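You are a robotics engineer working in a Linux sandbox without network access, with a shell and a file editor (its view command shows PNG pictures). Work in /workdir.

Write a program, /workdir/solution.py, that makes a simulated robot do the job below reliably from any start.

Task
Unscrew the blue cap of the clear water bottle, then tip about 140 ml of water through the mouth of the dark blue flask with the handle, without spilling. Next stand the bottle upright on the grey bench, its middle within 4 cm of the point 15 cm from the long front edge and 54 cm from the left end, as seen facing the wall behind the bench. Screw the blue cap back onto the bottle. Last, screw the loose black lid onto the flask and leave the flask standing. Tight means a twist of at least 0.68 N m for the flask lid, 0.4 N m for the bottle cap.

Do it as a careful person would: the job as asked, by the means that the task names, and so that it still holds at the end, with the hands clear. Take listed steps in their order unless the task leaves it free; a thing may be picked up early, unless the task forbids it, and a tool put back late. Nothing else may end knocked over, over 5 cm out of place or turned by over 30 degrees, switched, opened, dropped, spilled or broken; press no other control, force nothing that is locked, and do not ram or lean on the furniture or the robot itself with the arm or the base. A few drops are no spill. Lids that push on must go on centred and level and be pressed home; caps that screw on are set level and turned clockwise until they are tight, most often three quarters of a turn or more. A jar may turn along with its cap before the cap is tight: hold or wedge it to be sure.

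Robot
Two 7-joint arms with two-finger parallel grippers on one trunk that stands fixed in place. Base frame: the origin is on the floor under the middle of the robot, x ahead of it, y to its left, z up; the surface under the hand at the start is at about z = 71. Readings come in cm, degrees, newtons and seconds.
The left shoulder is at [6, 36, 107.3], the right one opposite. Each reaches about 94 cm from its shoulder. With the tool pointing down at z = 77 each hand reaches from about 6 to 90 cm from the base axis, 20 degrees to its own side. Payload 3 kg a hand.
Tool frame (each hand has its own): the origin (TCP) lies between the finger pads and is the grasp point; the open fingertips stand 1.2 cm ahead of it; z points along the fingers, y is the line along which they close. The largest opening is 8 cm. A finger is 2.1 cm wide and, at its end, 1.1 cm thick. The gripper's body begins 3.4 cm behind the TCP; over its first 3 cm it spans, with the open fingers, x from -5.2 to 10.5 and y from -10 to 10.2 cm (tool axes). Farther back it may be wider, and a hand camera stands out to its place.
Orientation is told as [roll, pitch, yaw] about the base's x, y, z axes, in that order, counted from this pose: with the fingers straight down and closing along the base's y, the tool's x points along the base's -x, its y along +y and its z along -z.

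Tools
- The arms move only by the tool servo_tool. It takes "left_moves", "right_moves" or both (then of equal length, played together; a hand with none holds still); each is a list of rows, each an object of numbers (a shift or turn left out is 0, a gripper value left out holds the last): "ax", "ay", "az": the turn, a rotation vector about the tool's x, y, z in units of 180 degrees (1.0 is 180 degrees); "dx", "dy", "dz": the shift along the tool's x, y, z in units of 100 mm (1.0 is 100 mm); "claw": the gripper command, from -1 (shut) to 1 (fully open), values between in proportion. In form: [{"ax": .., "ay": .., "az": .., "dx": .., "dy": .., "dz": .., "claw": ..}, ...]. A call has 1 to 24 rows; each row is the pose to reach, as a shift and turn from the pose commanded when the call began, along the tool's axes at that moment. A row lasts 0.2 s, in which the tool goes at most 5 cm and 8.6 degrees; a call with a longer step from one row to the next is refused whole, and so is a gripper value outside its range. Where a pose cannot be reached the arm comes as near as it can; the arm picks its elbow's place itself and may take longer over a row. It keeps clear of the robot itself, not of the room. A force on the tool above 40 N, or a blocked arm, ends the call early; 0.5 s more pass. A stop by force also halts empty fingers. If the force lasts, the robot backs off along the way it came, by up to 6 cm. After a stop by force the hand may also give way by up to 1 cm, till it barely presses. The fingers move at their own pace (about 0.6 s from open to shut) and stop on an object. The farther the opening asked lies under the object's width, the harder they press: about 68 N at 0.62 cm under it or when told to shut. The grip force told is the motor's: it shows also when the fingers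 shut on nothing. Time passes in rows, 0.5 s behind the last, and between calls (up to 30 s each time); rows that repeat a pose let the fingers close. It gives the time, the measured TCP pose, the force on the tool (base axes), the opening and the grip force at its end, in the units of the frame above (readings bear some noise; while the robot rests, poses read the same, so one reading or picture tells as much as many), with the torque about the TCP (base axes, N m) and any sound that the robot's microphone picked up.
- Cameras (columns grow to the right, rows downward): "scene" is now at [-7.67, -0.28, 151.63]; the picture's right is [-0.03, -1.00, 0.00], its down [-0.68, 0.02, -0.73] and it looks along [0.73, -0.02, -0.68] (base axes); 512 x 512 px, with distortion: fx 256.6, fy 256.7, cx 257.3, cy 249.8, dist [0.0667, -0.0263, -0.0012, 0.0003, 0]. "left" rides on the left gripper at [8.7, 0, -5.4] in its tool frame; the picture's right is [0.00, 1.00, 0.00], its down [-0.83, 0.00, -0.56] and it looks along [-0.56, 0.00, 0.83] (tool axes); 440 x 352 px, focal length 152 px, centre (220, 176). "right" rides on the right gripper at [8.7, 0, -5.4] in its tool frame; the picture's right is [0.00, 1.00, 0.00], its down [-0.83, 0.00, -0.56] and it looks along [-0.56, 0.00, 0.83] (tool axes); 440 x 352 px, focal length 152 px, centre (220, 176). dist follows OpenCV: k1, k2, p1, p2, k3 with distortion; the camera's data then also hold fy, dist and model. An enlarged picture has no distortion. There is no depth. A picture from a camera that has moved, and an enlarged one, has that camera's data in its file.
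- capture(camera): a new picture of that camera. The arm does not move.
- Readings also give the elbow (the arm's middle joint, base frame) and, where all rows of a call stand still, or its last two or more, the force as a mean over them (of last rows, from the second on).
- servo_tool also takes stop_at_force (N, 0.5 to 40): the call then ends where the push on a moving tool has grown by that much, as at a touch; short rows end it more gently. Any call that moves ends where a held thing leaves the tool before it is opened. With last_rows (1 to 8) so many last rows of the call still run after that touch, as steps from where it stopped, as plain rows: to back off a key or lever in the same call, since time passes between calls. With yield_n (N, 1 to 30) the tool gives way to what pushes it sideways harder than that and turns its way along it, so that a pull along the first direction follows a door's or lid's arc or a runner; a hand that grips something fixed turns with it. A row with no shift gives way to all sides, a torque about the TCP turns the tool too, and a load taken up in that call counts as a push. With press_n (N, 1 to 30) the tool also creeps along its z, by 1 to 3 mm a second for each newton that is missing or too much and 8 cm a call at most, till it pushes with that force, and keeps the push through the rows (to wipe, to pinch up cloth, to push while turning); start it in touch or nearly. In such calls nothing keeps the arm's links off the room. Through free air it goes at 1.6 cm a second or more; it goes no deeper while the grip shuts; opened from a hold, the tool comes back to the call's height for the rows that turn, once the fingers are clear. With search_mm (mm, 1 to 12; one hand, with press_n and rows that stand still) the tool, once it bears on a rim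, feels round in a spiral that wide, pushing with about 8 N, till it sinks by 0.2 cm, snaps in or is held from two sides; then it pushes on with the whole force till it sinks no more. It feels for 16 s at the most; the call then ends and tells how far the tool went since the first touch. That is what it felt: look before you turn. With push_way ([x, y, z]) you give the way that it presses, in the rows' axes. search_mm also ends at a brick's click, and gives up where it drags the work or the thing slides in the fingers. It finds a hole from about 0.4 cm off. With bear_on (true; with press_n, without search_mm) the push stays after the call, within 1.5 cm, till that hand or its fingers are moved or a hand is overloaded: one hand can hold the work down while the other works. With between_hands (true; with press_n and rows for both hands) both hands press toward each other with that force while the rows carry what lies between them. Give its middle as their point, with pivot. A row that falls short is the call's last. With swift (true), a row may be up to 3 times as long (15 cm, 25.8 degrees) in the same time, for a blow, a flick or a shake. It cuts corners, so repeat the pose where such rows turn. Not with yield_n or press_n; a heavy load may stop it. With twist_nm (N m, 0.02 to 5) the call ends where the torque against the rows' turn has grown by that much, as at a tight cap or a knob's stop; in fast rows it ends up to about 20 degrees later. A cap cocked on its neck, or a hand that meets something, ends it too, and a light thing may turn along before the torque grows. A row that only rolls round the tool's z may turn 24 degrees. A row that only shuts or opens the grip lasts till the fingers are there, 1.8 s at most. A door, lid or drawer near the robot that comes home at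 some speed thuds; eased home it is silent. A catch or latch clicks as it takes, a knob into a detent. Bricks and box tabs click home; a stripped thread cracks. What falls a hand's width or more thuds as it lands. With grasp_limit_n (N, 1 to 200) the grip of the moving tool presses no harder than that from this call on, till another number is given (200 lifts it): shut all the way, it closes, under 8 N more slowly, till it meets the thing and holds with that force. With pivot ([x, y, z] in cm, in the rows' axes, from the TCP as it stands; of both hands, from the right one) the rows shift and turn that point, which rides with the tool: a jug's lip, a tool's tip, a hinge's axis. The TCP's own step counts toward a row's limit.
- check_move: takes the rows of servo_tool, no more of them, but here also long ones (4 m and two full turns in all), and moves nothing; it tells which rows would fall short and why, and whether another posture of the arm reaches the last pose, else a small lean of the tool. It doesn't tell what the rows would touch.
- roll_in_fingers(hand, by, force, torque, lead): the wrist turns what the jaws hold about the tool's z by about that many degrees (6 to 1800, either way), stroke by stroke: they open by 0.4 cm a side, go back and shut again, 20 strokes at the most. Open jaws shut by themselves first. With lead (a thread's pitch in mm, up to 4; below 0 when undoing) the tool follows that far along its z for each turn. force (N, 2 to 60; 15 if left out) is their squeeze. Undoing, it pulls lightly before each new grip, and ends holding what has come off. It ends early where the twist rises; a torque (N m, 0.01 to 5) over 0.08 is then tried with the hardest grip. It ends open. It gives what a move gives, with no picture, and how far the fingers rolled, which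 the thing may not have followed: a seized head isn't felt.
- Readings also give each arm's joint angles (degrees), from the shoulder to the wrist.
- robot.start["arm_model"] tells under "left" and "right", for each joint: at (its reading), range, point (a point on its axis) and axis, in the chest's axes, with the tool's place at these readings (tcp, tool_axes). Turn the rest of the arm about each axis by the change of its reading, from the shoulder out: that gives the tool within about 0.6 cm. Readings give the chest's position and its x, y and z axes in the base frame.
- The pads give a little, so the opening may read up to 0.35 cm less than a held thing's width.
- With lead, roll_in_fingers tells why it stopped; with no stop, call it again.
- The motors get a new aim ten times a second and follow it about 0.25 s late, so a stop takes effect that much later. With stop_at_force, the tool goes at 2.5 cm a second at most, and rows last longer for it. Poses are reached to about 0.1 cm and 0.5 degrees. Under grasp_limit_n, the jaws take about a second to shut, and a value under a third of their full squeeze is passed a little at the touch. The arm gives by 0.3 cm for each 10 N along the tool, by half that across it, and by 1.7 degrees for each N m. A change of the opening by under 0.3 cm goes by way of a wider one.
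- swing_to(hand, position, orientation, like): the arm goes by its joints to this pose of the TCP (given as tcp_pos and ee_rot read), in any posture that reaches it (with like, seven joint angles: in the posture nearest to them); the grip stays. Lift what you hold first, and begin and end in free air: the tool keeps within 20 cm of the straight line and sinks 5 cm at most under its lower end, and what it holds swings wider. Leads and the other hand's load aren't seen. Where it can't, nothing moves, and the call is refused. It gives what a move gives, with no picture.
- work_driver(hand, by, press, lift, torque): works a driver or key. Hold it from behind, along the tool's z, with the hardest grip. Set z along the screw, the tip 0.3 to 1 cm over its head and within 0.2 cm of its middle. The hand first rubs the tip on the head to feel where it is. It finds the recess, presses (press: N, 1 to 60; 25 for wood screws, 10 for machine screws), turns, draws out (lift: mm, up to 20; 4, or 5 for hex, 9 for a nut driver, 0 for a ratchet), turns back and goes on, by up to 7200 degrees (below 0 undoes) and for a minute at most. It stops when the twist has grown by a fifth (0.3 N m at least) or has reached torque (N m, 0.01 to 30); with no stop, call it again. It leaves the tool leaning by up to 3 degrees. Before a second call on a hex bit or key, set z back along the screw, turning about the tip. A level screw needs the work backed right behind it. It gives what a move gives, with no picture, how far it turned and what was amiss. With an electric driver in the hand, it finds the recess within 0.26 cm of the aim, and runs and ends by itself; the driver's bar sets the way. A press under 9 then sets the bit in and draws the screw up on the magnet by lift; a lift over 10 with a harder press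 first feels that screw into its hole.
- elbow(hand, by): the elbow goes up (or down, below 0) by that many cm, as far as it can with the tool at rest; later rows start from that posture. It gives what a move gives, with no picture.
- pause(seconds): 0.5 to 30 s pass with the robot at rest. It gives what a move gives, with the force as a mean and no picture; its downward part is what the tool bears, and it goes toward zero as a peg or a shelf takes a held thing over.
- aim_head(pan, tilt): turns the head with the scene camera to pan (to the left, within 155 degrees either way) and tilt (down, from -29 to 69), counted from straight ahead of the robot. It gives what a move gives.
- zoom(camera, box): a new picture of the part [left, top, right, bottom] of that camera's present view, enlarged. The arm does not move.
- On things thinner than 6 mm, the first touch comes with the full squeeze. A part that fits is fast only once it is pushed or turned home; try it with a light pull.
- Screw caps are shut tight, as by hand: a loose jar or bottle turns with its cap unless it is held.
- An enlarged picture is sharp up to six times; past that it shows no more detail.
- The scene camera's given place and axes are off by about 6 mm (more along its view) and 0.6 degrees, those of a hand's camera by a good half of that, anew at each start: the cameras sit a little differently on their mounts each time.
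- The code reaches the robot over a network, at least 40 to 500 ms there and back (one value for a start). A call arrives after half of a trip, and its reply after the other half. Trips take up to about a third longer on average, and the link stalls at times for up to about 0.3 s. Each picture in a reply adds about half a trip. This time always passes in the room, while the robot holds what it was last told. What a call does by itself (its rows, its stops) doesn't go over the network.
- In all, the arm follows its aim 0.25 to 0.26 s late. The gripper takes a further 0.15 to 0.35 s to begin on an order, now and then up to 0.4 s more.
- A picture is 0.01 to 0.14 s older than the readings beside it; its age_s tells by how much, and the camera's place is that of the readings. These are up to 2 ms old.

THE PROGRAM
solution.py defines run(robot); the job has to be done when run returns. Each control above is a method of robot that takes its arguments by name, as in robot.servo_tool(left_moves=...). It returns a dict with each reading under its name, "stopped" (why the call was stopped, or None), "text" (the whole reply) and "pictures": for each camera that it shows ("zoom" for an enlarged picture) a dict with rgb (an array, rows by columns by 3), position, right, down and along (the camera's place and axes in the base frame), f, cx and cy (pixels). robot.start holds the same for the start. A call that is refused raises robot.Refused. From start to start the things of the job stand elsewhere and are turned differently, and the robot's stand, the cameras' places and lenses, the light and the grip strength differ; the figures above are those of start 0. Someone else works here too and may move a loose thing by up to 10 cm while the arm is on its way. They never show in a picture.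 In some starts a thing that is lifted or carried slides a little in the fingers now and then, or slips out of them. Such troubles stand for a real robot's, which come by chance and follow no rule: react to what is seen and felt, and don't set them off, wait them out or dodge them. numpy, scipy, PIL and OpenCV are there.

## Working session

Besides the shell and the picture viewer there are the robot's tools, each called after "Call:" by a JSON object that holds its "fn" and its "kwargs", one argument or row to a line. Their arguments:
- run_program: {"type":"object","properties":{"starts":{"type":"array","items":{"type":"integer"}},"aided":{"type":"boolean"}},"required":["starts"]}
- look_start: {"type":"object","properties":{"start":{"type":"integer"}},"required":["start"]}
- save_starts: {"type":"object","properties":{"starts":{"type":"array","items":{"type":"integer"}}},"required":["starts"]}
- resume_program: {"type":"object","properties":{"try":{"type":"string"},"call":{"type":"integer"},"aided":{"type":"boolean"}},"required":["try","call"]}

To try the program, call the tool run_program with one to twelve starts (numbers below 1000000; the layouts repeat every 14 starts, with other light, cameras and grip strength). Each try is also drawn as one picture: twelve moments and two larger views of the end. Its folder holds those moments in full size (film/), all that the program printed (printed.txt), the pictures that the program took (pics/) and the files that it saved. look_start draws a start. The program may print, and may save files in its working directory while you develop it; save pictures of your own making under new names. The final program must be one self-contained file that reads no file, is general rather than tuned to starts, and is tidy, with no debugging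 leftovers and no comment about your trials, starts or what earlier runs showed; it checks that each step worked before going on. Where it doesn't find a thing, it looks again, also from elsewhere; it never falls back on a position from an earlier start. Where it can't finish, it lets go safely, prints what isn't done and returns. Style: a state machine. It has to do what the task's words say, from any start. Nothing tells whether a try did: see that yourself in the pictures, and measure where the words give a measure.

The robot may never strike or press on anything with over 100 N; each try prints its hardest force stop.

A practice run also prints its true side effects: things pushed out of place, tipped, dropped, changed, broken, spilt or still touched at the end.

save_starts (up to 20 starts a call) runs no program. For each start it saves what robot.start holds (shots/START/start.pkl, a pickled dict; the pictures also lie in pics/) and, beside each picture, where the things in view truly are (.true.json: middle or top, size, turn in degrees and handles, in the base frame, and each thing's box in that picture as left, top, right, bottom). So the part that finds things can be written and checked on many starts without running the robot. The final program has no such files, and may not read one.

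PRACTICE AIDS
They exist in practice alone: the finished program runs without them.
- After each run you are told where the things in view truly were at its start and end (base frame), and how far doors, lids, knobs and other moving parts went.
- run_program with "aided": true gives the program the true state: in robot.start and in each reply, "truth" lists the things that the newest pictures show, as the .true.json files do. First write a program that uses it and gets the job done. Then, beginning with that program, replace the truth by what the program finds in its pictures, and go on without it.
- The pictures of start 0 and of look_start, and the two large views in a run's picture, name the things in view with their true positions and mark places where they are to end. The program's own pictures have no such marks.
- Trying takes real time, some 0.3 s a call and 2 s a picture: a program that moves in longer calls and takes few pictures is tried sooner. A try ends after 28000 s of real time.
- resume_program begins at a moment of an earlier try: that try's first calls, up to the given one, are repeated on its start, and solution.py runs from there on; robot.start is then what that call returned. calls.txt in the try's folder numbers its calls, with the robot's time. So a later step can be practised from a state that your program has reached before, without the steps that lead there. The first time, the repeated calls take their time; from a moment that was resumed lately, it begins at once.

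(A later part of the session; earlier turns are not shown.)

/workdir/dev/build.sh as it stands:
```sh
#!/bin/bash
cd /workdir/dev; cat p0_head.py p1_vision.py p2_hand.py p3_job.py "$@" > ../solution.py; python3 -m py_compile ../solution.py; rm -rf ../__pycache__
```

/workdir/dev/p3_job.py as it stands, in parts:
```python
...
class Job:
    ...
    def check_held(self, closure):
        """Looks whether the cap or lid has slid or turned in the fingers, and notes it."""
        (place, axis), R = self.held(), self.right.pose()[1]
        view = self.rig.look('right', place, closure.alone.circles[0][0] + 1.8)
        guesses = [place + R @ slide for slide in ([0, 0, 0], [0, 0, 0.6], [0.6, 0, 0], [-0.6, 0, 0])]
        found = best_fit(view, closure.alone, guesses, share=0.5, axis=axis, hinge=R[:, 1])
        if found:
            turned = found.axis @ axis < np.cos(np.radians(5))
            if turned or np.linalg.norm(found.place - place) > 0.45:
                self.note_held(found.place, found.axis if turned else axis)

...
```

```bash
cd /workdir; awk '/park_cap/{f=1} f{print} /lift_bottle>weigh/{if(f)exit}' runs/014_start217/log.txt | cut -c1-160; awk '/take_cap/{f=1} f{print} /screw_cap/{if(f)exit}' runs/014_start217/log.txt | cut -c1-160; awk '/hold_flask>reach_in L1 /{f=1} f{print} /screw_lid>screw_down/{if(f)exit}' runs/014_start210/log.txt | cut -c1-160; grep -h inleft runs/014_start205/log.txt | awk '{printf "%s ", $NF}'; grep -h "inright" runs/014_*/log.txt | awk '{print $4,$6,$7,$NF}' | paste - - - - 
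```

```text
82 t132 park_cap>put_down R3  [67.97,20.36,99.40] y-13 l32.1 F[0.0,-0.4,-0.2] T0.03 g3.12/64 
83 t136 park_cap>put_down R14  [79.86,-7.39,99.61] y82 l32.1 F[-0.5,0.2,0.2] T0.02 g3.12/64 
84 t138 park_cap>put_down R8  [79.80,-7.46,75.19] y82 l32.1 F[0.7,0.4,-0.5] T-0.01 g3.12/64 
85 t140 park_cap>put_down R11 stop=4 [79.89,-7.34,72.88] y82 l31.6 F[0.1,0.2,0.8] T-0.01 g3.12/64 
86 t142 park_cap>put_down R1  [79.91,-7.48,72.88] y82 l31.6 F[-0.08,-0.16,0.09] T-0.01 g4.61/0 
87 t143 park_cap>put_down R5  [79.75,-7.39,82.85] y82 l32.1 F[-0.8,0.9,1.2] T0.05 g4.61/0 
   88 z27 see cap [79.73,-8.12,72.40] s1.00 a0.0 yaw -153.0 tilt 0 ERR [-0.07,0.08,0.00]
89 t145 lift_bottle>hover R6  [79.77,-7.37,99.33] y82 l32.0 F[0.7,0.0,-0.4] T-0.03 g4.61/0 
90 t148 lift_bottle>hover R12  [72.35,2.72,104.04] y35 l0.2 F[-0.7,-1.0,-0.2] T-0.01 g4.61/0 
   91 z28 see flask [69.52,0.66,87.98] s1.00 a0.0 yaw -36.0 tilt 0 ERR [0.02,0.03,-0.02]
92 t150 lift_bottle>raise_bottle L3  [68.11,20.99,83.98] az-70 t0.2 F[-0.2,0.3,-3.0] T0.00 g6.10/29 
93 t153 lift_bottle L12  [82.79,10.33,84.06] az-55 t0.1 F[0.5,0.2,-2.2] T0.00 g6.11/28 
94 t183 lift_bottle>weigh L0 seco=30 [82.79,10.36,84.09] az-55 t0.1 F[0.0,0.02,-2.59] T0.00 g6.11/28 
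135 t318 take_cap>free_right R1  [67.59,9.08,104.53] y110 l0.2 F[0.11,-0.14,-0.06] T0.01 g8.01/0 
136 t322 take_cap>hover R15  [74.61,18.99,101.27] y39 l31.8 F[-0.4,-0.6,-0.1] T0.00 g8.01/0 
   137 z43 see open bottle [75.17,19.29,92.44] s1.00 a0.0 yaw 140.0 tilt 0 ERR [0.07,0.19,-0.06]
138 t326 take_cap>hover R15  [79.31,-10.36,99.59] y111 l0.1 F[0.1,0.3,-0.6] T0.00 g8.01/0 
   139 z44 see cap [79.75,-8.19,72.35] s1.00 a0.0 yaw -153.0 tilt 0 ERR [-0.05,0.01,-0.05]
140 t327 take_cap>pick_up R1  [79.31,-10.40,99.58] y111 l0.2 F[0.18,-0.06,-0.1] T-0.03 g5.81/0 
141 t330 take_cap>hover R10  [79.78,-8.23,99.60] y82 l32.0 F[0.7,-0.6,-0.5] T-0.01 g5.81/0 
142 t332 take_cap>hover R6  [79.76,-8.23,84.02] y82 l32.0 F[-0.3,0.3,-0.3] T0.03 g5.81/0 
   143 z45 see cap [79.76,-8.13,72.40] s1.00 a0.0 yaw -153.0 tilt 0 ERR [-0.04,0.07,-0.00]
144 t335 take_cap>reach_down R6 stop=8 [79.73,-8.14,76.77] y82 l32.0 F[-0.4,-0.2,0.0] T-0.02 g5.81/0 
   145 z46 see cap [79.74,-8.15,72.34] s1.00 a0.0 yaw -153.0 tilt 0 ERR [-0.06,0.05,-0.06]
146 t338 take_cap>reach_down R4 stop=8 [79.75,-8.09,72.83] y82 l32.0 F[0.3,-1.1,0.3] T0.00 g5.81/0 
147 t339 take_cap>reach_down R1 gras=60.0 [79.77,-8.10,72.84] y82 l32.0 F[0.01,0.11,-0.16] T-0.04 g3.13/63 
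148 t342 set_cap>set_on R8  [79.74,-8.00,97.57] y82 l32.1 F[0.1,-0.4,-1.1] T0.04 g3.13/64 
149 t344 set_cap>set_on R9  [75.26,19.35,97.48] y39 l32.1 F[0.8,0.1,0.1] T0.01 g3.13/64 
   150 z47 see cap [75.20,19.41,96.71] s0.95 a4.7 yaw 166.0 tilt 0 ERR [0.10,0.11,-0.19] inright [0.42,0.09,0.65]
151 t347 set_cap>set_on R3  [75.28,19.29,97.48] y39 l31.7 F[-0.6,-0.6,-0.8] T0.00 g3.13/64 
152 t349 set_cap>set_on R8 stop=4 [75.26,19.29,96.36] y39 l32.1 F[-0.2,0.2,0.6] T-0.01 g3.13/64 
   153 z48 see cap [75.22,19.36,95.65] s0.94 a5.0 yaw 166.0 tilt 0 ERR [0.02,0.16,-0.25] inright [0.37,0.08,0.61]
154 t352 set_cap>set_on R3  [75.15,19.27,96.42] y39 l37.2 F[0.3,0.3,0.0] T-0.02 g3.13/63 
155 t353 set_cap>set_on R12 stop=4 [75.09,19.25,96.00] y39 l37.2 F[0.0,0.9,0.7] T0.00 g3.13/63 STOP5 
156 t359 set_cap>set_on R3 pres=6 sear=4 [75.04,19.07,95.18] y39 l36.5 F[-0.54,-0.09,4.83] T-0.01 g3.13/64 STOP row 3 (right hand): it sank and bears again, or 
157 t360 set_cap>set_on R1  [75.04,19.06,95.18] y39 l36.5 F[0.11,0.19,0.01] T-0.01 g4.58/0 
158 t362 screw_cap>grip_anew R4  [75.15,19.32,94.42] y39 l47.8 F[0.6,-0.1,-0.9] T0.01 g4.58/0 
201 t462 hold_flask>reach_in L1 gras=12.0 [53.57,-5.73,83.48] az-65 t179.8 F[-0.1,0.0,0.24] T-0.01 g6.59/12 
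202 t463 take_lid>hover R4  [53.51,-6.03,99.58] y122 l0.1 F[0.3,-0.1,-0.7] T0.01 g8.00/0 
203 t464 take_lid>hover R3  [53.63,-6.02,97.16] y122 l0.1 F[0.4,-0.7,0.4] T0.01 g8.00/0 
   204 z62 see flask [53.71,-5.88,88.01] s1.00 a0.0 yaw -28.0 tilt 0 ERR [0.17,0.03,0.01]
205 t466 take_lid>hover R3  [53.67,-6.12,99.45] y122 l0.1 F[1.0,-0.4,-0.8] T-0.01 g8.00/0 
206 t468 take_lid>hover R7  [59.35,-24.75,99.29] y104 l0.2 F[0.6,0.5,1.0] T0.02 g8.00/0 
   207 z63 see lid [59.04,-22.91,70.99] s0.89 a0.0 yaw -90.0 tilt 0 ERR [0.04,-0.01,-0.01]
208 t470 take_lid>pick_up R1  [59.37,-24.73,99.28] y104 l0.2 F[-0.06,0.09,-0.37] T0.01 g8.00/0 
209 t471 take_lid>hover R3  [59.08,-22.86,99.48] y104 l0.2 F[-0.2,0.5,0.3] T0.00 g8.00/0 
210 t473 take_lid>hover R6  [59.04,-22.89,85.02] y104 l0.2 F[-0.1,1.1,0.3] T0.02 g8.00/0 
   211 z64 see lid [59.01,-22.92,71.01] s0.87 a0.0 yaw -90.0 tilt 0 ERR [0.01,-0.02,0.01]
212 t477 take_lid>reach_down R6 stop=8 [59.07,-22.95,77.39] y104 l0.2 F[-0.2,1.2,0.0] T-0.02 g8.00/0 
   213 z65 see lid [58.99,-22.88,71.02] s0.83 a0.0 yaw -90.0 tilt 0 ERR [-0.01,0.02,0.02]
214 t480 take_lid>reach_down R5 stop=8 [58.99,-23.02,72.88] y104 l0.3 F[-0.1,-0.3,-0.2] T-0.01 g8.00/0 
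215 t483 take_lid>reach_down R1 gras=60.0 [58.98,-23.02,72.87] y104 l0.3 F[-0.28,0.07,0.19] T0.02 g6.85/62 
216 t485 set_lid>set_on R7  [59.05,-22.89,92.72] y104 l0.3 F[1.0,0.6,-1.0] T0.05 g6.85/62 
217 t487 set_lid>set_on R6  [53.87,-5.81,92.65] y122 l0.1 F[-0.5,-1.1,0.2] T-0.03 g6.82/61 
   218 z66 see lid [53.80,-5.78,90.85] s0.63 a1.1 yaw -69.0 tilt 1 ERR [-0.00,0.03,0.05] inright [-0.06,0.04,1.80]
219 t489 set_lid>set_on R3  [53.85,-5.99,92.62] y122 l0.3 F[-0.1,0.5,-0.2] T-0.02 g6.82/62 
220 t492 set_lid>set_on R8 stop=4 [53.82,-6.02,91.58] y122 l0.4 F[0.9,0.8,-1.6] T0.00 g6.82/61 
   221 z67 see lid [53.82,-5.98,89.72] s0.58 a0.1 yaw -69.0 tilt 0 ERR [0.02,0.02,0.02] inright [-0.02,-0.02,1.86]
222 t494 set_lid>set_on R3  [53.81,-6.02,91.56] y122 l0.3 F[0.1,0.3,-0.6] T-0.04 g6.82/61 
223 t497 set_lid>set_on R13 stop=4 [53.74,-5.96,90.37] y122 l0.4 F[-0.3,0.1,-0.2] T0.01 g6.82/61 STOP9 
224 t498 set_lid>set_on R1  [53.83,-5.96,90.33] y122 l0.4 F[-0.26,-0.08,0.39] T0.01 g8.02/0 
225 t499 screw_lid L1 gras=200.0 [53.61,-5.69,83.48] az-65 t179.7 F[-0.34,0.33,0.0] T0.01 g6.58/59 
226 t501 screw_lid>grip_anew R3  [53.82,-5.95,90.33] y122 l0.2 F[0.1,0.8,0.2] T0.00 g8.02/0 
227 t502 screw_lid>grip_anew R1 gras=200.0 [53.78,-5.94,90.33] y122 l0.4 F[-1.02,-0.76,0.38] T0.04 g6.79/62 
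228 t507 screw_lid>screw_down R19 pres=6 twis=0.2 [53.73,-5.88,90.14] y-58 l0.4 F[-3.6,-3.3,6.7] T0.05 g6.79/62 
[11.86,0.27,0.17] [11.46,-0.14,0.25] [11.43,-0.10,0.28] [11.41,-0.05,0.32] [11.43,-0.07,0.29] [11.40,-0.03,0.31] [11.43,-0.02,0.30] [11.40,-0.09,0.31] [11.40,-0.08,0.31] [11.47,-0.16,0.26] cap s0.95 a6.5 [0.47,0.04,0.88]	cap s0.88 a0.4 [0.44,-0.01,0.83]	lid s0.76 a0.4 [0.07,0.09,1.80]	lid s0.72 a0.1 [0.06,0.05,1.79]
cap s0.99 a0.6 [-0.16,0.02,-0.10]	cap s0.99 a1.2 [-0.06,0.02,-0.10]	lid s0.58 a0.9 [-0.05,-0.01,2.02]	lid s0.53 a1.5 [-0.13,0.04,2.03]
cap s0.99 a0.4 [0.11,0.05,0.32]	cap s0.98 a0.4 [0.13,0.07,0.31]	lid s0.63 a1.1 [-0.06,0.04,1.80]	lid s0.58 a0.1 [-0.02,-0.02,1.86]
cap s0.95 a4.7 [0.42,0.09,0.65]	cap s0.94 a5.0 [0.37,0.08,0.61]	lid s0.73 a0.1 [0.05,0.01,1.78]	lid s0.68 a0.9 [0.05,-0.01,1.80]
cap s0.97 a0.5 [0.16,0.11,0.33]	cap s0.97 a0.4 [0.13,0.06,0.38]	lid s0.55 a0.6 [-0.17,0.04,1.87]	lid s0.53 a0.2 [-0.12,0.06,1.89]
cap s0.97 a0.3 [0.07,0.01,0.25]	cap s0.97 a0.7 [0.07,-0.05,0.26]	lid s0.55 a0.4 [-0.00,0.05,2.06]	
```

View /workdir/runs/014_start217/film.png

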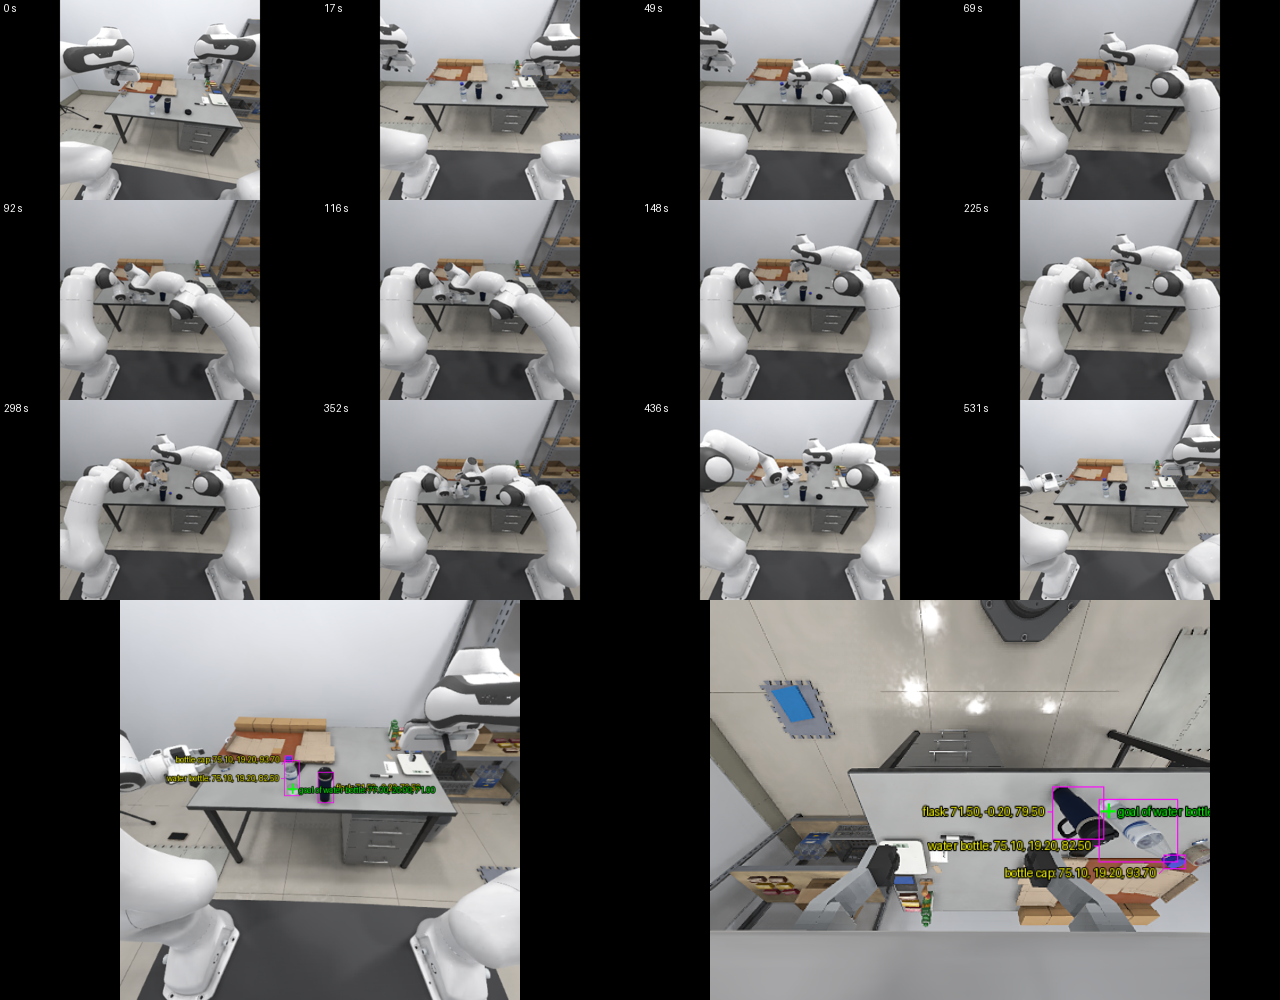

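```bash
cd /workdir/dev; sed -i 's/turned = found.axis @ axis < np.cos(np.radians(5))/turned = found.axis @ axis < np.cos(np.radians(10))/' p3_job.py; ./build.sh dbg.py
```

```text
(no output)
```

Call:
{"fn": "run_program", "kwargs": {
  "starts": [300,301,302,303,304,305,306,307,308,309,310,311]
}}

```text
start 300: the program ran to its end; ended at 512 s after 234 calls; force stops 0; side effects: none; picture: runs/015_start300/film.png
truly, at the start (base frame, cm): water bottle middle [60.1, 20.2, 82.5], turned 142.0 degrees; flask middle [61.9, -1.8, 79.5], turned 117.0 degrees; bench front top [55.0, 4.0, 71.0], turned -90.0 degrees; bottle cap middle [60.1, 20.2, 93.6], turned 142.0 degrees
truly, at the end (base frame, cm): water bottle middle [56.8, 20.4, 82.5], turned 141.0 degrees; flask middle [48.7, -2.7, 79.5], turned -92.0 degrees; bench front top [55.0, 4.0, 71.0], turned -90.0 degrees; bottle cap middle [56.8, 20.4, 93.7], turned -119.0 degrees; flask lid middle [48.7, -0.6, 89.9], turned -58.0 degrees
truly, parts that move: right front corner flap tab turns from 0 (shut) to 60 (open) degrees: 0.1 at the start, 0.1 to 0.1 on the way, 0.1 at the end; right front corner flap turns from 0 (shut) to 90 (open) degrees: 0 at the start, 0 to 0 on the way, 0 at the end; right front corner flap turns from 0 (shut) to 90 (open) degrees: 0 at the start, 0 to 0 on the way, 0 at the end; front wall turns from 0 (shut) to 90 (open) degrees: 0 at the start, 0 to 0 on the way, 0 at the end; front wall turns from 0 (shut) to 90 (open) degrees: 0 at the start, 0 to 0 on the way, 0 at the end; right side wall turns from 0 (shut) to 90 (open) degrees: 0 at the start, 0 to 0 on the way, 0 at the end; left front corner flap turns from 0 (shut) to 90 (open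) degrees: 3.6 at the start, 3.6 to 3.6 on the way, 3.6 at the end; right side wall front tab turns from 0 (shut) to 60 (open) degrees: 0.1 at the start, 0.1 to 0.1 on the way, 0.1 at the end
#107 Poured about 136 ml.
#160 screwed cap True T ['0.63 '] off [0.12,-0.06,0.07]
#223 screwed lid True T ['1.00 '] off [0.09,0.02,-0.06]
#234 All steps are done.
sim 512 real 2062

start 301: the program ran to its end; ended at 576 s after 260 calls; force stops 0; side effects: none; picture: runs/015_start301/film.png
truly, at the start (base frame, cm): water bottle middle [68.3, 20.7, 82.5], turned 140.0 degrees; flask middle [74.4, 4.3, 79.5], turned -21.0 degrees; bottle cap middle [68.3, 20.7, 93.6], turned 140.0 degrees
truly, at the end (base frame, cm): water bottle middle [75.3, 19.0, 82.5], turned 139.0 degrees; flask middle [70.3, -2.4, 79.5], turned -38.0 degrees; bench front top [75.0, 4.0, 71.0], turned -90.0 degrees; bottle cap middle [75.3, 19.0, 93.7], turned -102.0 degrees; flask lid middle [68.6, -1.1, 89.9], turned -66.0 degrees
truly, parts that move: front wall turns from 0 (shut) to 90 (open) degrees: 0 at the start, 0 to 0 on the way, 0 at the end; front wall turns from 0 (shut) to 90 (open) degrees: 0 at the start, 0 to 0 on the way, 0 at the end; right front corner flap turns from 0 (shut) to 90 (open) degrees: 0 at the start, 0 to 0 on the way, 0 at the end; left front corner flap tab turns from 0 (shut) to 60 (open) degrees: -0 at the start, -0 to -0 on the way, 0 at the end; front wall turns from 0 (shut) to 90 (open) degrees: 0 at the start, 0 to 0 on the way, 0 at the end; right front corner flap tab turns from 0 (shut) to 60 (open) degrees: 0.1 at the start, 0.1 to 0.1 on the way, 0.1 at the end; right front corner flap turns from 0 (shut) to 90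 (open) degrees: 0 at the start, 0 to 0 on the way, 0 at the end; right front corner flap turns from 0 (shut) to 90 (open) degrees: 0 at the start, 0 to 0 on the way, 0 at the end
#119 Poured about 128 ml.
#182 screwed cap True T ['0.58 '] off [-0.13,-0.18,0.08]
#249 screwed lid True T ['1.02 '] off [0.02,-0.16,-0.05]
#260 All steps are done.
sim 575 real 2020

start 302: the program ran to its end; ended at 485 s after 233 calls; force stops 0; side effects: none; picture: runs/015_start302/film.png
truly, at the start (base frame, cm): water bottle middle [54.2, 25.0, 82.5], turned 8.0 degrees; flask middle [58.6, 10.1, 79.5], turned -170.0 degrees; bench front top [60.0, 9.0, 71.0], turned -90.0 degrees; bottle cap middle [54.2, 25.0, 93.6], turned 8.0 degrees
truly, at the end (base frame, cm): water bottle middle [60.9, 25.2, 82.5], turned 5.0 degrees; flask middle [53.7, 2.7, 79.5], turned -87.0 degrees; bench front top [60.0, 9.0, 71.0], turned -90.0 degrees; bottle cap middle [60.9, 25.2, 93.7], turned 39.0 degrees; flask lid middle [53.6, 4.8, 89.9], turned -59.0 degrees
truly, parts that move: right front corner flap turns from 0 (shut) to 90 (open) degrees: 0 at the start, 0 to 0 on the way, 0 at the end; front wall turns from 0 (shut) to 90 (open) degrees: 0 at the start, 0 to 0 on the way, 0 at the end; front wall turns from 0 (shut) to 90 (open) degrees: 0 at the start, 0 to 0 on the way, 0 at the end; front wall turns from 0 (shut) to 90 (open) degrees: 0 at the start, 0 to 0 on the way, 0 at the end; left front corner flap tab turns from 0 (shut) to 60 (open) degrees: -0 at the start, -0 to -0 on the way, 0 at the end; left front corner flap turns from 0 (shut) to 90 (open) degrees: 3.6 at the start, 3.6 to 3.6 on the way, 3.6 at the end; left front corner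 flap turns from 0 (shut) to 90 (open) degrees: 1.1 at the start, 1.1 to 1.1 on the way, 1.1 at the end; left front corner flap turns from 0 (shut) to 90 (open) degrees: 3.6 at the start, 3.6 to 3.6 on the way, 3.6 at the end
#104 Poured about 140 ml.
#160 screwed cap True T ['0.59 '] off [0.02,0.02,0.02]
#222 screwed lid True T ['0.99 '] off [0.13,-0.19,-0.05]
#233 All steps are done.
sim 485 real 1958

start 303: the program ran to its end; ended at 465 s after 234 calls; force stops 0; side effects: none; picture: runs/015_start303/film.png
truly, at the start (base frame, cm): water bottle middle [46.9, 24.2, 82.5], turned -91.0 degrees; flask middle [66.4, 10.4, 79.5], turned 69.0 degrees; bench front top [55.0, 9.0, 71.0], turned -90.0 degrees; bottle cap middle [46.9, 24.2, 93.6], turned -91.0 degrees
truly, at the end (base frame, cm): water bottle middle [54.9, 24.5, 82.5], turned -86.0 degrees; flask middle [48.9, 3.3, 79.5], turned -35.0 degrees; bench front top [55.0, 9.0, 71.0], turned -90.0 degrees; bottle cap middle [54.9, 24.5, 93.7], turned 3.0 degrees; flask lid middle [47.2, 4.6, 89.9], turned -63.0 degrees
truly, parts that move: right front corner flap turns from 0 (shut) to 90 (open) degrees: 0 at the start, 0 to 0 on the way, 0 at the end; right front corner flap turns from 0 (shut) to 90 (open) degrees: 0 at the start, 0 to 0 on the way, 0 at the end; right front corner flap turns from 0 (shut) to 90 (open) degrees: 0 at the start, 0 to 0 on the way, 0 at the end; front wall turns from 0 (shut) to 90 (open) degrees: 0 at the start, 0 to 0 on the way, 0 at the end; front wall turns from 0 (shut) to 90 (open) degrees: 0 at the start, 0 to 0 on the way, 0 at the end; left front corner flap turns from 0 (shut) to 90 (open) degrees: 3.6 at the start, 3.6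 to 3.6 on the way, 3.6 at the end; right side wall turns from 0 (shut) to 90 (open) degrees: 0 at the start, 0 to 0 on the way, 0 at the end; right front corner flap tab turns from 0 (shut) to 60 (open) degrees: 0.1 at the start, 0.1 to 0.1 on the way, 0.1 at the end
#104 Poured about 133 ml.
#156 screwed cap True T ['0.58 '] off [0.20,-0.12,-0.02]
#223 screwed lid True T ['1.05 '] off [0.03,0.02,-0.07]
#234 All steps are done.
sim 464 real 1895

start 304: the program ran to its end; ended at 503 s after 240 calls; force stops 0; side effects: none; picture: runs/015_start304/film.png
truly, at the start (base frame, cm): water bottle middle [63.7, 18.1, 82.5], turned -18.0 degrees; flask middle [70.6, 1.2, 79.5], turned -173.0 degrees; bench front top [60.0, 4.0, 71.0], turned -90.0 degrees; bottle cap middle [63.7, 18.1, 93.6], turned -18.0 degrees; flask lid middle [59.0, -17.9, 72.8], turned -90.0 degrees
truly, at the end (base frame, cm): water bottle middle [61.2, 18.6, 82.5], turned -20.0 degrees; flask middle [53.6, -3.6, 79.5], turned -88.0 degrees; bench front top [60.0, 4.0, 71.0], turned -90.0 degrees; bottle cap middle [61.2, 18.6, 93.7], turned 69.0 degrees; flask lid middle [53.5, -1.5, 89.9], turned -58.0 degrees
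truly, parts that move: right front corner flap turns from 0 (shut) to 90 (open) degrees: 0 at the start, 0 to 0 on the way, 0 at the end; right front corner flap tab turns from 0 (shut) to 60 (open) degrees: 0.1 at the start, 0.1 to 0.1 on the way, 0.1 at the end; right front corner flap turns from 0 (shut) to 90 (open) degrees: 0 at the start, 0 to 0 on the way, 0 at the end; right front corner flap turns from 0 (shut) to 90 (open) degrees: 0 at the start, 0 to 0 on the way, 0 at the end; front wall turns from 0 (shut) to 90 (open) degrees: 0 at the start, 0 to 0 on the way, 0 at the end; front wall turns from 0 (shut) to 90 (open) degrees: 0 at the start, 0 to 0 on the way, 0 at the end; left front corner flap tab turns from 0 (shut) to 60 (open) degrees: -0 at the start, -0 to -0 on the way, -0 at the end; left front corner flap turns from 0 (shut) to 90 (open) degrees: 3.6 at the start, 3.6 to 3.6 on the way, 3.6 at the end
#113 Poured about 136 ml.
#167 screwed cap True T ['0.59 '] off [-0.01,-0.06,-0.03]
#229 screwed lid True T ['0.95 '] off [0.05,-0.09,-0.04]
#240 All steps are done.
sim 503 real 2055

start 305: the program ran to its end; ended at 497 s after 248 calls; force stops 0; side effects: none; picture: runs/015_start305/film.png
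truly, at the start (base frame, cm): water bottle middle [48.6, 18.7, 82.5], turned 47.0 degrees; flask middle [47.1, -5.5, 79.5], turned -127.0 degrees; bench front top [55.0, 4.0, 71.0], turned -90.0 degrees; bottle cap middle [48.6, 18.7, 93.6], turned 47.0 degrees
truly, at the end (base frame, cm): water bottle middle [57.1, 20.1, 82.5], turned 48.0 degrees; flask middle [48.7, -2.7, 79.5], turned -92.0 degrees; bench front top [55.0, 4.0, 71.0], turned -90.0 degrees; bottle cap middle [57.1, 20.1, 93.7], turned 142.0 degrees; flask lid middle [48.7, -0.6, 89.9], turned -58.0 degrees
truly, parts that move: right front corner flap turns from 0 (shut) to 90 (open) degrees: 0 at the start, 0 to 0 on the way, 0 at the end; front wall turns from 0 (shut) to 90 (open) degrees: 0 at the start, 0 to 0 on the way, 0 at the end; front wall turns from 0 (shut) to 90 (open) degrees: 0 at the start, 0 to 0 on the way, 0 at the end; front wall turns from 0 (shut) to 90 (open) degrees: 0 at the start, 0 to 0 on the way, 0 at the end; left front corner flap tab turns from 0 (shut) to 60 (open) degrees: -0 at the start, -0 to -0 on the way, -0 at the end; left front corner flap turns from 0 (shut) to 90 (open) degrees: 3.6 at the start, 3.6 to 3.6 on the way, 3.6 at the end; left front corner flap turns from 0 (shut) to 90 (open) degrees: 3.6 at the start, 3.6 to 3.6 on the way, 3.6 at the end; left front corner flap turns from 0 (shut) to 90 (open) degrees: 1.1 at the start, 1.1 to 1.1 on the way, 1.1 at the end
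#104 Poured about 142 ml.
#156 screwed cap True T ['0.59 '] off [0.05,-0.02,0.02]
#177 Trying "hold_flask" anew: stopped in row 1 (left hand): the held thing left the tool; the commanded pose is now the measured one.
#237 screwed lid True T ['0.95 '] off [0.00,-0.03,-0.04]
#248 All steps are done.
sim 496 real 2049

start 306: the program ran to its end; ended at 482 s after 235 calls; force stops 0; side effects: none; picture: runs/015_start306/film.png
truly, at the start (base frame, cm): water bottle middle [54.4, 20.8, 82.5], turned -161.0 degrees; flask middle [61.2, 0.5, 79.5], turned 99.0 degrees; bench front top [55.0, 4.0, 71.0], turned -90.0 degrees; bottle cap middle [54.4, 20.8, 93.6], turned -161.0 degrees
truly, at the end (base frame, cm): water bottle middle [57.0, 20.0, 82.5], turned -162.0 degrees; flask middle [50.3, -2.1, 79.5], turned -39.0 degrees; bench front top [55.0, 4.0, 71.0], turned -90.0 degrees; bottle cap middle [57.0, 20.0, 93.7], turned -64.0 degrees; flask lid middle [48.7, -0.7, 89.9], turned -64.0 degrees
truly, parts that move: right front corner flap tab turns from 0 (shut) to 60 (open) degrees: 0.1 at the start, 0.1 to 0.1 on the way, 0.1 at the end; right front corner flap turns from 0 (shut) to 90 (open) degrees: 0 at the start, 0 to 0 on the way, 0 at the end; right front corner flap turns from 0 (shut) to 90 (open) degrees: 0 at the start, 0 to 0 on the way, 0 at the end; front wall turns from 0 (shut) to 90 (open) degrees: 0 at the start, 0 to 0 on the way, 0 at the end; front wall turns from 0 (shut) to 90 (open) degrees: 0 at the start, 0 to 0 on the way, 0 at the end; right side wall front tab turns from 0 (shut) to 60 (open) degrees: 0.1 at the start, 0.1 to 0.1 on the way, 0.1 at the end; left front corner flap tab turns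 from 0 (shut) to 60 (open) degrees: -0 at the start, -0 to -0 on the way, -0 at the end; left front corner flap turns from 0 (shut) to 90 (open) degrees: 3.6 at the start, 3.6 to 3.6 on the way, 3.6 at the end
#107 Poured about 147 ml.
#160 screwed cap True T ['0.63 '] off [0.07,0.07,0.04]
#224 screwed lid True T ['1.02 '] off [0.03,0.11,-0.05]
#235 All steps are done.
sim 481 real 2101

start 307: the program ran to its end; ended at 529 s after 243 calls; force stops 0; side effects: none; picture: runs/015_start307/film.png
truly, at the start (base frame, cm): water bottle middle [53.0, 21.6, 82.5], turned -119.0 degrees; flask middle [51.9, -4.7, 79.5], turned 14.0 degrees; bench front top [60.0, 4.0, 71.0], turned -90.0 degrees; bottle cap middle [53.0, 21.6, 93.6], turned -119.0 degrees
truly, at the end (base frame, cm): water bottle middle [61.1, 18.8, 82.5], turned -116.0 degrees; flask middle [55.2, -2.3, 79.5], turned -34.0 degrees; bench front top [60.0, 4.0, 71.0], turned -90.0 degrees; bottle cap middle [61.1, 18.8, 93.7], turned -90.0 degrees; flask lid middle [53.5, -1.1, 89.9], turned -62.0 degrees
truly, parts that move: right front corner flap turns from 0 (shut) to 90 (open) degrees: 0 at the start, 0 to 0 on the way, 0 at the end; right front corner flap tab turns from 0 (shut) to 60 (open) degrees: 0.1 at the start, 0.1 to 0.1 on the way, 0.1 at the end; front wall turns from 0 (shut) to 90 (open) degrees: 0 at the start, 0 to 0 on the way, 0 at the end; front wall turns from 0 (shut) to 90 (open) degrees: 0 at the start, 0 to 0 on the way, 0 at the end; left front corner flap tab turns from 0 (shut) to 60 (open) degrees: -0 at the start, -0 to -0 on the way, 0 at the end; left front corner flap turns from 0 (shut) to 90 (open) degrees: 3.6 at the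 start, 3.6 to 3.6 on the way, 3.6 at the end; left front corner flap turns from 0 (shut) to 90 (open) degrees: 1.1 at the start, 1.1 to 1.1 on the way, 1.1 at the end; left front corner flap turns from 0 (shut) to 90 (open) degrees: 3.6 at the start, 3.6 to 3.6 on the way, 3.6 at the end
#107 Poured about 145 ml.
#161 screwed cap True T ['0.59 '] off [0.05,0.09,-0.01]
#232 screwed lid True T ['0.99 '] off [-0.08,0.14,-0.04]
#243 All steps are done.
sim 529 real 2121

start 308: the program ran to its end; ended at 511 s after 252 calls; force stops 0; side effects: none; picture: runs/015_start308/film.png
truly, at the start (base frame, cm): water bottle middle [65.5, 16.9, 82.5], turned 157.0 degrees; flask middle [52.1, 3.5, 79.5], turned 13.0 degrees; bench front top [60.0, -1.0, 71.0], turned -90.0 degrees; bottle cap middle [65.5, 16.9, 93.6], turned 157.0 degrees
truly, at the end (base frame, cm): water bottle middle [62.4, 14.7, 82.5], turned 155.0 degrees; flask middle [55.4, -7.6, 79.5], turned -40.0 degrees; bench front top [60.0, -1.0, 71.0], turned -90.0 degrees; bottle cap middle [62.4, 14.7, 93.7], turned -110.0 degrees; flask lid middle [53.8, -6.2, 89.9], turned -68.0 degrees
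truly, parts that move: front wall turns from 0 (shut) to 90 (open) degrees: 0 at the start, 0 to 0 on the way, 0 at the end; left front corner flap turns from 0 (shut) to 90 (open) degrees: 3.6 at the start, 3.6 to 3.6 on the way, 3.6 at the end; right front corner flap turns from 0 (shut) to 90 (open) degrees: 0 at the start, 0 to 0 on the way, 0 at the end; left front corner flap turns from 0 (shut) to 90 (open) degrees: 3.6 at the start, 3.6 to 3.6 on the way, 3.6 at the end; left front corner flap turns from 0 (shut) to 90 (open) degrees: 1.1 at the start, 1.1 to 1.1 on the way, 1.1 at the end; left side wall turns from 0 (shut) to 90 (open) degrees: 2.2 at the start, 2.2 to 2.2 on the way, 2.2 at the end; front wall turns from 0 (shut) to 90 (open) degrees: 0 at the start, 0 to 0 on the way, 0 at the end; left front corner flap turns from 0 (shut) to 90 (open) degrees: 178.2 at the start, 178.2 to 178.2 on the way, 178.2 at the end
#119 Poured about 144 ml.
#173 screwed cap True T ['0.61 '] off [-0.03,0.02,-0.01]
#241 screwed lid True T ['0.95 '] off [0.03,-0.10,-0.08]
#252 All steps are done.
sim 510 real 2081

start 309: the program ran to its end; ended at 498 s after 238 calls; force stops 0; side effects: none; picture: runs/015_start309/film.png
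truly, at the start (base frame, cm): water bottle middle [55.3, 15.5, 82.5], turned 36.0 degrees; flask middle [67.3, -3.5, 79.5], turned 5.0 degrees; bench front top [60.0, -1.0, 71.0], turned -90.0 degrees; bottle cap middle [55.3, 15.5, 93.6], turned 36.0 degrees
truly, at the end (base frame, cm): water bottle middle [61.6, 15.2, 82.5], turned 35.0 degrees; flask middle [54.2, -7.1, 79.5], turned -40.0 degrees; bench front top [60.0, -1.0, 71.0], turned -90.0 degrees; bottle cap middle [61.6, 15.2, 93.7], turned 131.0 degrees; flask lid middle [52.6, -5.7, 89.9], turned -59.0 degrees
truly, parts that move: right front corner flap tab turns from 0 (shut) to 60 (open) degrees: 0.1 at the start, 0.1 to 0.1 on the way, 0.1 at the end; right front corner flap turns from 0 (shut) to 90 (open) degrees: 0 at the start, 0 to 0 on the way, 0 at the end; right front corner flap turns from 0 (shut) to 90 (open) degrees: 0 at the start, 0 to 0 on the way, 0 at the end; front wall turns from 0 (shut) to 90 (open) degrees: 0 at the start, 0 to 0 on the way, 0 at the end; front wall turns from 0 (shut) to 90 (open) degrees: 0 at the start, 0 to 0 on the way, 0 at the end; left front corner flap turns from 0 (shut) to 90 (open) degrees: 3.6 at the start, 3.6 to 3.6 on the way, 3.6 at the end; left front corner flap tab turns from 0 (shut) to 60 (open) degrees: -0 at the start, -0 to -0 on the way, -0 at the end; left front corner flap turns from 0 (shut) to 90 (open) degrees: 3.6 at the start, 3.6 to 3.6 on the way, 3.6 at the end
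#110 Poured about 139 ml.
#162 screwed cap True T ['0.64 '] off [0.03,0.05,-0.09]
#227 screwed lid True T ['0.96 '] off [0.13,-0.04,-0.05]
#238 All steps are done.
sim 497 real 2059

start 310: the program ran to its end; ended at 560 s after 237 calls; force stops 0; side effects: none; picture: runs/015_start310/film.png
truly, at the start (base frame, cm): water bottle middle [51.4, 18.8, 82.5], turned 151.0 degrees; flask middle [49.7, 0.2, 79.5], turned 164.0 degrees; bench front top [55.0, 4.0, 71.0], turned -90.0 degrees; bottle cap middle [51.4, 18.8, 93.6], turned 151.0 degrees
truly, at the end (base frame, cm): water bottle middle [57.4, 20.2, 82.5], turned 154.0 degrees; flask middle [48.7, -2.7, 79.5], turned -92.0 degrees; bench front top [55.0, 4.0, 71.0], turned -90.0 degrees; bottle cap middle [57.4, 20.2, 93.7], turned -123.0 degrees; flask lid middle [48.7, -0.6, 89.9], turned -58.0 degrees
truly, parts that move: right front corner flap turns from 0 (shut) to 90 (open) degrees: 0 at the start, 0 to 0 on the way, 0 at the end; front wall turns from 0 (shut) to 90 (open) degrees: 0 at the start, 0 to 0 on the way, 0 at the end; left front corner flap turns from 0 (shut) to 90 (open) degrees: 3.6 at the start, 3.6 to 3.6 on the way, 3.6 at the end; right front corner flap tab turns from 0 (shut) to 60 (open) degrees: 0.1 at the start, 0.1 to 0.1 on the way, 0.1 at the end; right front corner flap turns from 0 (shut) to 90 (open) degrees: 0 at the start, 0 to 0 on the way, 0 at the end; right front corner flap turns from 0 (shut) to 90 (open) degrees: 0 at the start, 0 to 0 on the way, 0 at the end; front wall turns from 0 (shut) to 90 (open) degrees: 0 at the start, 0 to 0 on the way, 0 at the end; front wall turns from 0 (shut) to 90 (open) degrees: 0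 at the start, 0 to 0 on the way, 0 at the end
#111 Poured about 138 ml.
#163 screwed cap True T ['0.59 '] off [0.10,0.09,-0.04]
#226 screwed lid True T ['0.99 '] off [0.07,-0.01,-0.04]
#237 All steps are done.
sim 560 real 2197

start 311: the program ran to its end; ended at 490 s after 247 calls; force stops 0; side effects: none; picture: runs/015_start311/film.png
truly, at the start (base frame, cm): water bottle middle [61.1, 18.4, 82.5], turned 27.0 degrees; flask middle [49.3, 3.0, 79.5], turned -83.0 degrees; bench front top [55.0, 4.0, 71.0], turned -90.0 degrees; bottle cap middle [61.1, 18.4, 93.6], turned 27.0 degrees
truly, at the end (base frame, cm): water bottle middle [57.6, 20.3, 82.5], turned 27.0 degrees; flask middle [49.0, -2.7, 79.5], turned -91.0 degrees; bench front top [55.0, 4.0, 71.0], turned -90.0 degrees; bottle cap middle [57.6, 20.3, 93.7], turned 132.0 degrees; flask lid middle [49.0, -0.6, 89.9], turned -71.0 degrees
truly, parts that move: front wall turns from 0 (shut) to 90 (open) degrees: 0 at the start, 0 to 0 on the way, 0 at the end; right front corner flap turns from 0 (shut) to 90 (open) degrees: 0 at the start, 0 to 0 on the way, 0 at the end; left front corner flap turns from 0 (shut) to 90 (open) degrees: 3.6 at the start, 3.6 to 3.6 on the way, 3.6 at the end; left side wall turns from 0 (shut) to 90 (open) degrees: 2.5 at the start, 2.5 to 2.5 on the way, 2.5 at the end; left front corner flap turns from 0 (shut) to 90 (open) degrees: 3.6 at the start, 3.6 to 3.6 on the way, 3.6 at the end; front wall turns from 0 (shut) to 90 (open) degrees: 0 at the start, 0 to 0 on the way, 0 at the end; left side wall turns from 0 (shut) to 90 (open) degrees: 2.2 at the start, 2.2 to 2.2 on the way, 2.2 at the end; left side wall turns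 from 0 (shut) to 90 (open) degrees: 2.5 at the start, 2.5 to 2.5 on the way, 2.5 at the end
#110 Poured about 136 ml.
#163 screwed cap True T ['0.62 '] off [0.07,0.03,-0.03]
#236 screwed lid True T ['1.02 '] off [-0.11,0.15,-0.02]
#247 All steps are done.
sim 490 real 2122
```

```bash
cd /workdir; awk '$1>=168 && $1<=183' runs/015_start305/log.txt | cut -c1-260; for s in 300 301 302 303 304 305 306 307 308 309 310 311; do echo -n "$s "; grep -h inleft runs/015_start$s/log.txt | awk '{print $NF}' | sed -n '1p;$p' | tr '\n' ' '; grep -h inright runs/015_start$s/log.txt | awk '{printf "%s %s %s | ", $4,$7,$NF}'; grep -c "sear=" runs/015_start$s/log.txt; done; cat runs/015_start300/printed.txt | tail -5; ls runs/015_start300
```

```text
168 t359 hold_flask L14  [53.99,45.95,107.71] az-65 t90.0 F[-0.6,-0.5,0.6] T0.00 g8.00/0 
169 t363 hold_flask>reach_in L14  [46.34,4.50,107.83] az-65 t179.8 F[1.1,0.5,-0.5] T-0.03 g8.00/0 
   170 z51 see flask [48.71,-0.86,88.18] s1.00 a0.0 
171 t365 hold_flask>reach_in L8  [44.01,9.33,83.20] az-65 t179.9 F[0.6,0.7,0.6] T0.02 g8.00/0 
   172 z52 see flask [48.71,-0.85,88.16] s1.00 a0.0 
173 t369 hold_flask>reach_in L5 stop=8 [46.50,3.96,83.71] az-65 t179.8 F[0.3,0.3,0.5] T-0.04 g8.00/0 
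   174 z53 see flask [48.71,-0.84,88.14] s1.00 a0.0 
175 t372 hold_flask>reach_in L5 stop=8 [48.65,-0.72,83.57] az-65 t179.7 F[0.3,-0.2,0.5] T0.01 g8.00/0 
   176 z54 see flask [48.72,-0.85,88.16] s1.00 a0.0 
177 t375 hold_flask>reach_in L1 gras=12.0 [48.66,-0.71,83.58] az-65 t179.7 F[-0.04,0.07,-0.01] T-0.01 g6.52/21 STOP row 1 (left hand): the held thing left the tool; the commanded pose is now the measured one
178 t376 hold_flask>open_left L1  [48.67,-0.70,83.58] az-65 t179.7 F[0.08,0.04,0.25] T-0.03 g7.98/0 
179 t379 hold_flask>free_left L7  [44.16,8.68,83.60] az-65 t179.7 F[0.2,0.3,-0.1] T0.01 g7.98/0 
180 t383 hold_flask>go_to_lookout R17  [47.86,-31.94,113.94] y-0 l0.1 F[0.4,0.6,0.2] T-0.01 g7.98/0 
181 t385 hold_flask>free_left L8  [44.17,8.61,107.97] az-65 t179.8 F[-0.1,-0.1,-0.4] T-0.02 g7.98/0 
182 t388 hold_flask>free_left L11  [54.21,46.16,108.07] az-65 t179.8 F[0.6,0.1,0.1] T0.01 g7.98/0 
183 t392 hold_flask>hover R17  [49.49,-2.71,104.23] y115 l0.1 F[0.4,0.3,-0.7] T-0.03 g7.98/0 
300 [11.91,0.33,0.32] [11.42,-0.13,0.31] cap a0.6 [-0.03,-0.09,0.04] | cap a0.6 [-0.10,-0.07,0.09] | lid a0.6 [-0.13,-0.08,1.87] | lid a0.8 [-0.05,-0.09,1.82] | 1
301 [11.75,0.50,0.29] [11.52,0.07,0.23] cap a1.5 [0.18,-0.08,0.47] | cap a1.1 [0.17,-0.10,0.49] | lid a0.2 [-0.05,0.04,1.79] | lid a0.3 [-0.07,0.08,1.77] | 1
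302 [11.80,0.31,0.28] [11.41,-0.03,0.25] cap a0.6 [0.20,0.00,0.40] | cap a0.7 [0.14,-0.07,0.40] | lid a0.7 [-0.03,-0.08,1.87] | lid a0.1 [-0.01,-0.07,1.88] | 0
303 [11.65,0.42,-0.05] [11.45,0.09,-0.02] cap a0.7 [0.11,0.08,0.23] | cap a0.4 [0.10,0.05,0.21] | lid a0.9 [-0.13,0.06,1.81] | lid a0.5 [-0.07,0.10,1.82] | 0
304 [11.81,0.33,0.30] [11.39,0.10,0.39] cap a5.4 [0.35,-0.02,0.73] | cap a5.4 [0.36,-0.06,0.70] | lid a0.3 [-0.15,0.02,2.00] | lid a0.6 [-0.08,0.04,1.99] | 0
305 [11.76,0.40,0.26] [11.49,-0.02,0.22] cap a0.6 [-0.29,0.03,0.16] | cap a1.6 [-0.34,0.01,0.17] | lid a1.0 [-0.26,0.03,1.85] | lid a0.8 [-0.19,0.04,1.86] | 0
306 [11.79,0.26,0.22] [11.37,-0.04,0.25] cap a1.2 [-0.22,-0.04,0.25] | cap a0.9 [-0.24,-0.05,0.21] | lid a0.5 [0.08,-0.06,1.96] | lid a0.6 [0.11,-0.07,1.97] | 0
307 [11.63,0.20,0.32] [11.29,0.04,0.38] cap a0.2 [0.11,0.09,0.43] | cap a0.4 [0.12,0.11,0.46] | lid a0.6 [0.01,-0.03,1.88] | lid a1.2 [0.02,0.01,1.86] | 1
308 [11.68,0.45,0.32] [11.48,0.05,0.23] cap a0.2 [0.18,0.00,0.32] | cap a0.2 [0.19,0.03,0.33] | lid a0.5 [-0.16,0.13,1.98] | lid a1.2 [-0.16,0.09,2.00] | 0
309 [11.70,0.44,0.10] [11.53,0.11,0.08] cap a0.2 [-0.05,0.11,0.24] | cap a0.9 [-0.02,0.10,0.22] | lid a0.4 [-0.20,0.08,1.88] | lid a0.2 [-0.18,0.08,1.88] | 0
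310 [11.72,0.34,0.35] [11.26,0.04,0.29] cap a0.5 [0.11,-0.04,0.21] | cap a0.2 [0.09,-0.04,0.26] | lid a1.0 [0.04,-0.03,2.00] | lid a0.8 [-0.01,-0.09,2.03] | 0
311 [11.93,0.47,0.16] [11.54,0.01,0.15] cap a0.2 [0.09,-0.02,0.16] | cap a0.6 [0.10,-0.01,0.20] | lid a0.7 [-0.11,0.04,1.86] | lid a1.0 [-0.08,0.04,1.83] | 0
#107 Poured about 136 ml.
#160 screwed cap True T ['0.63 '] off [0.12,-0.06,0.07]
#223 screwed lid True T ['1.00 '] off [0.09,0.02,-0.06]
#234 All steps are done.
sim 512 real 2062
calls.txt
film
film.png
log.txt
pics
printed.txt
solution.py
trace.pkl
```

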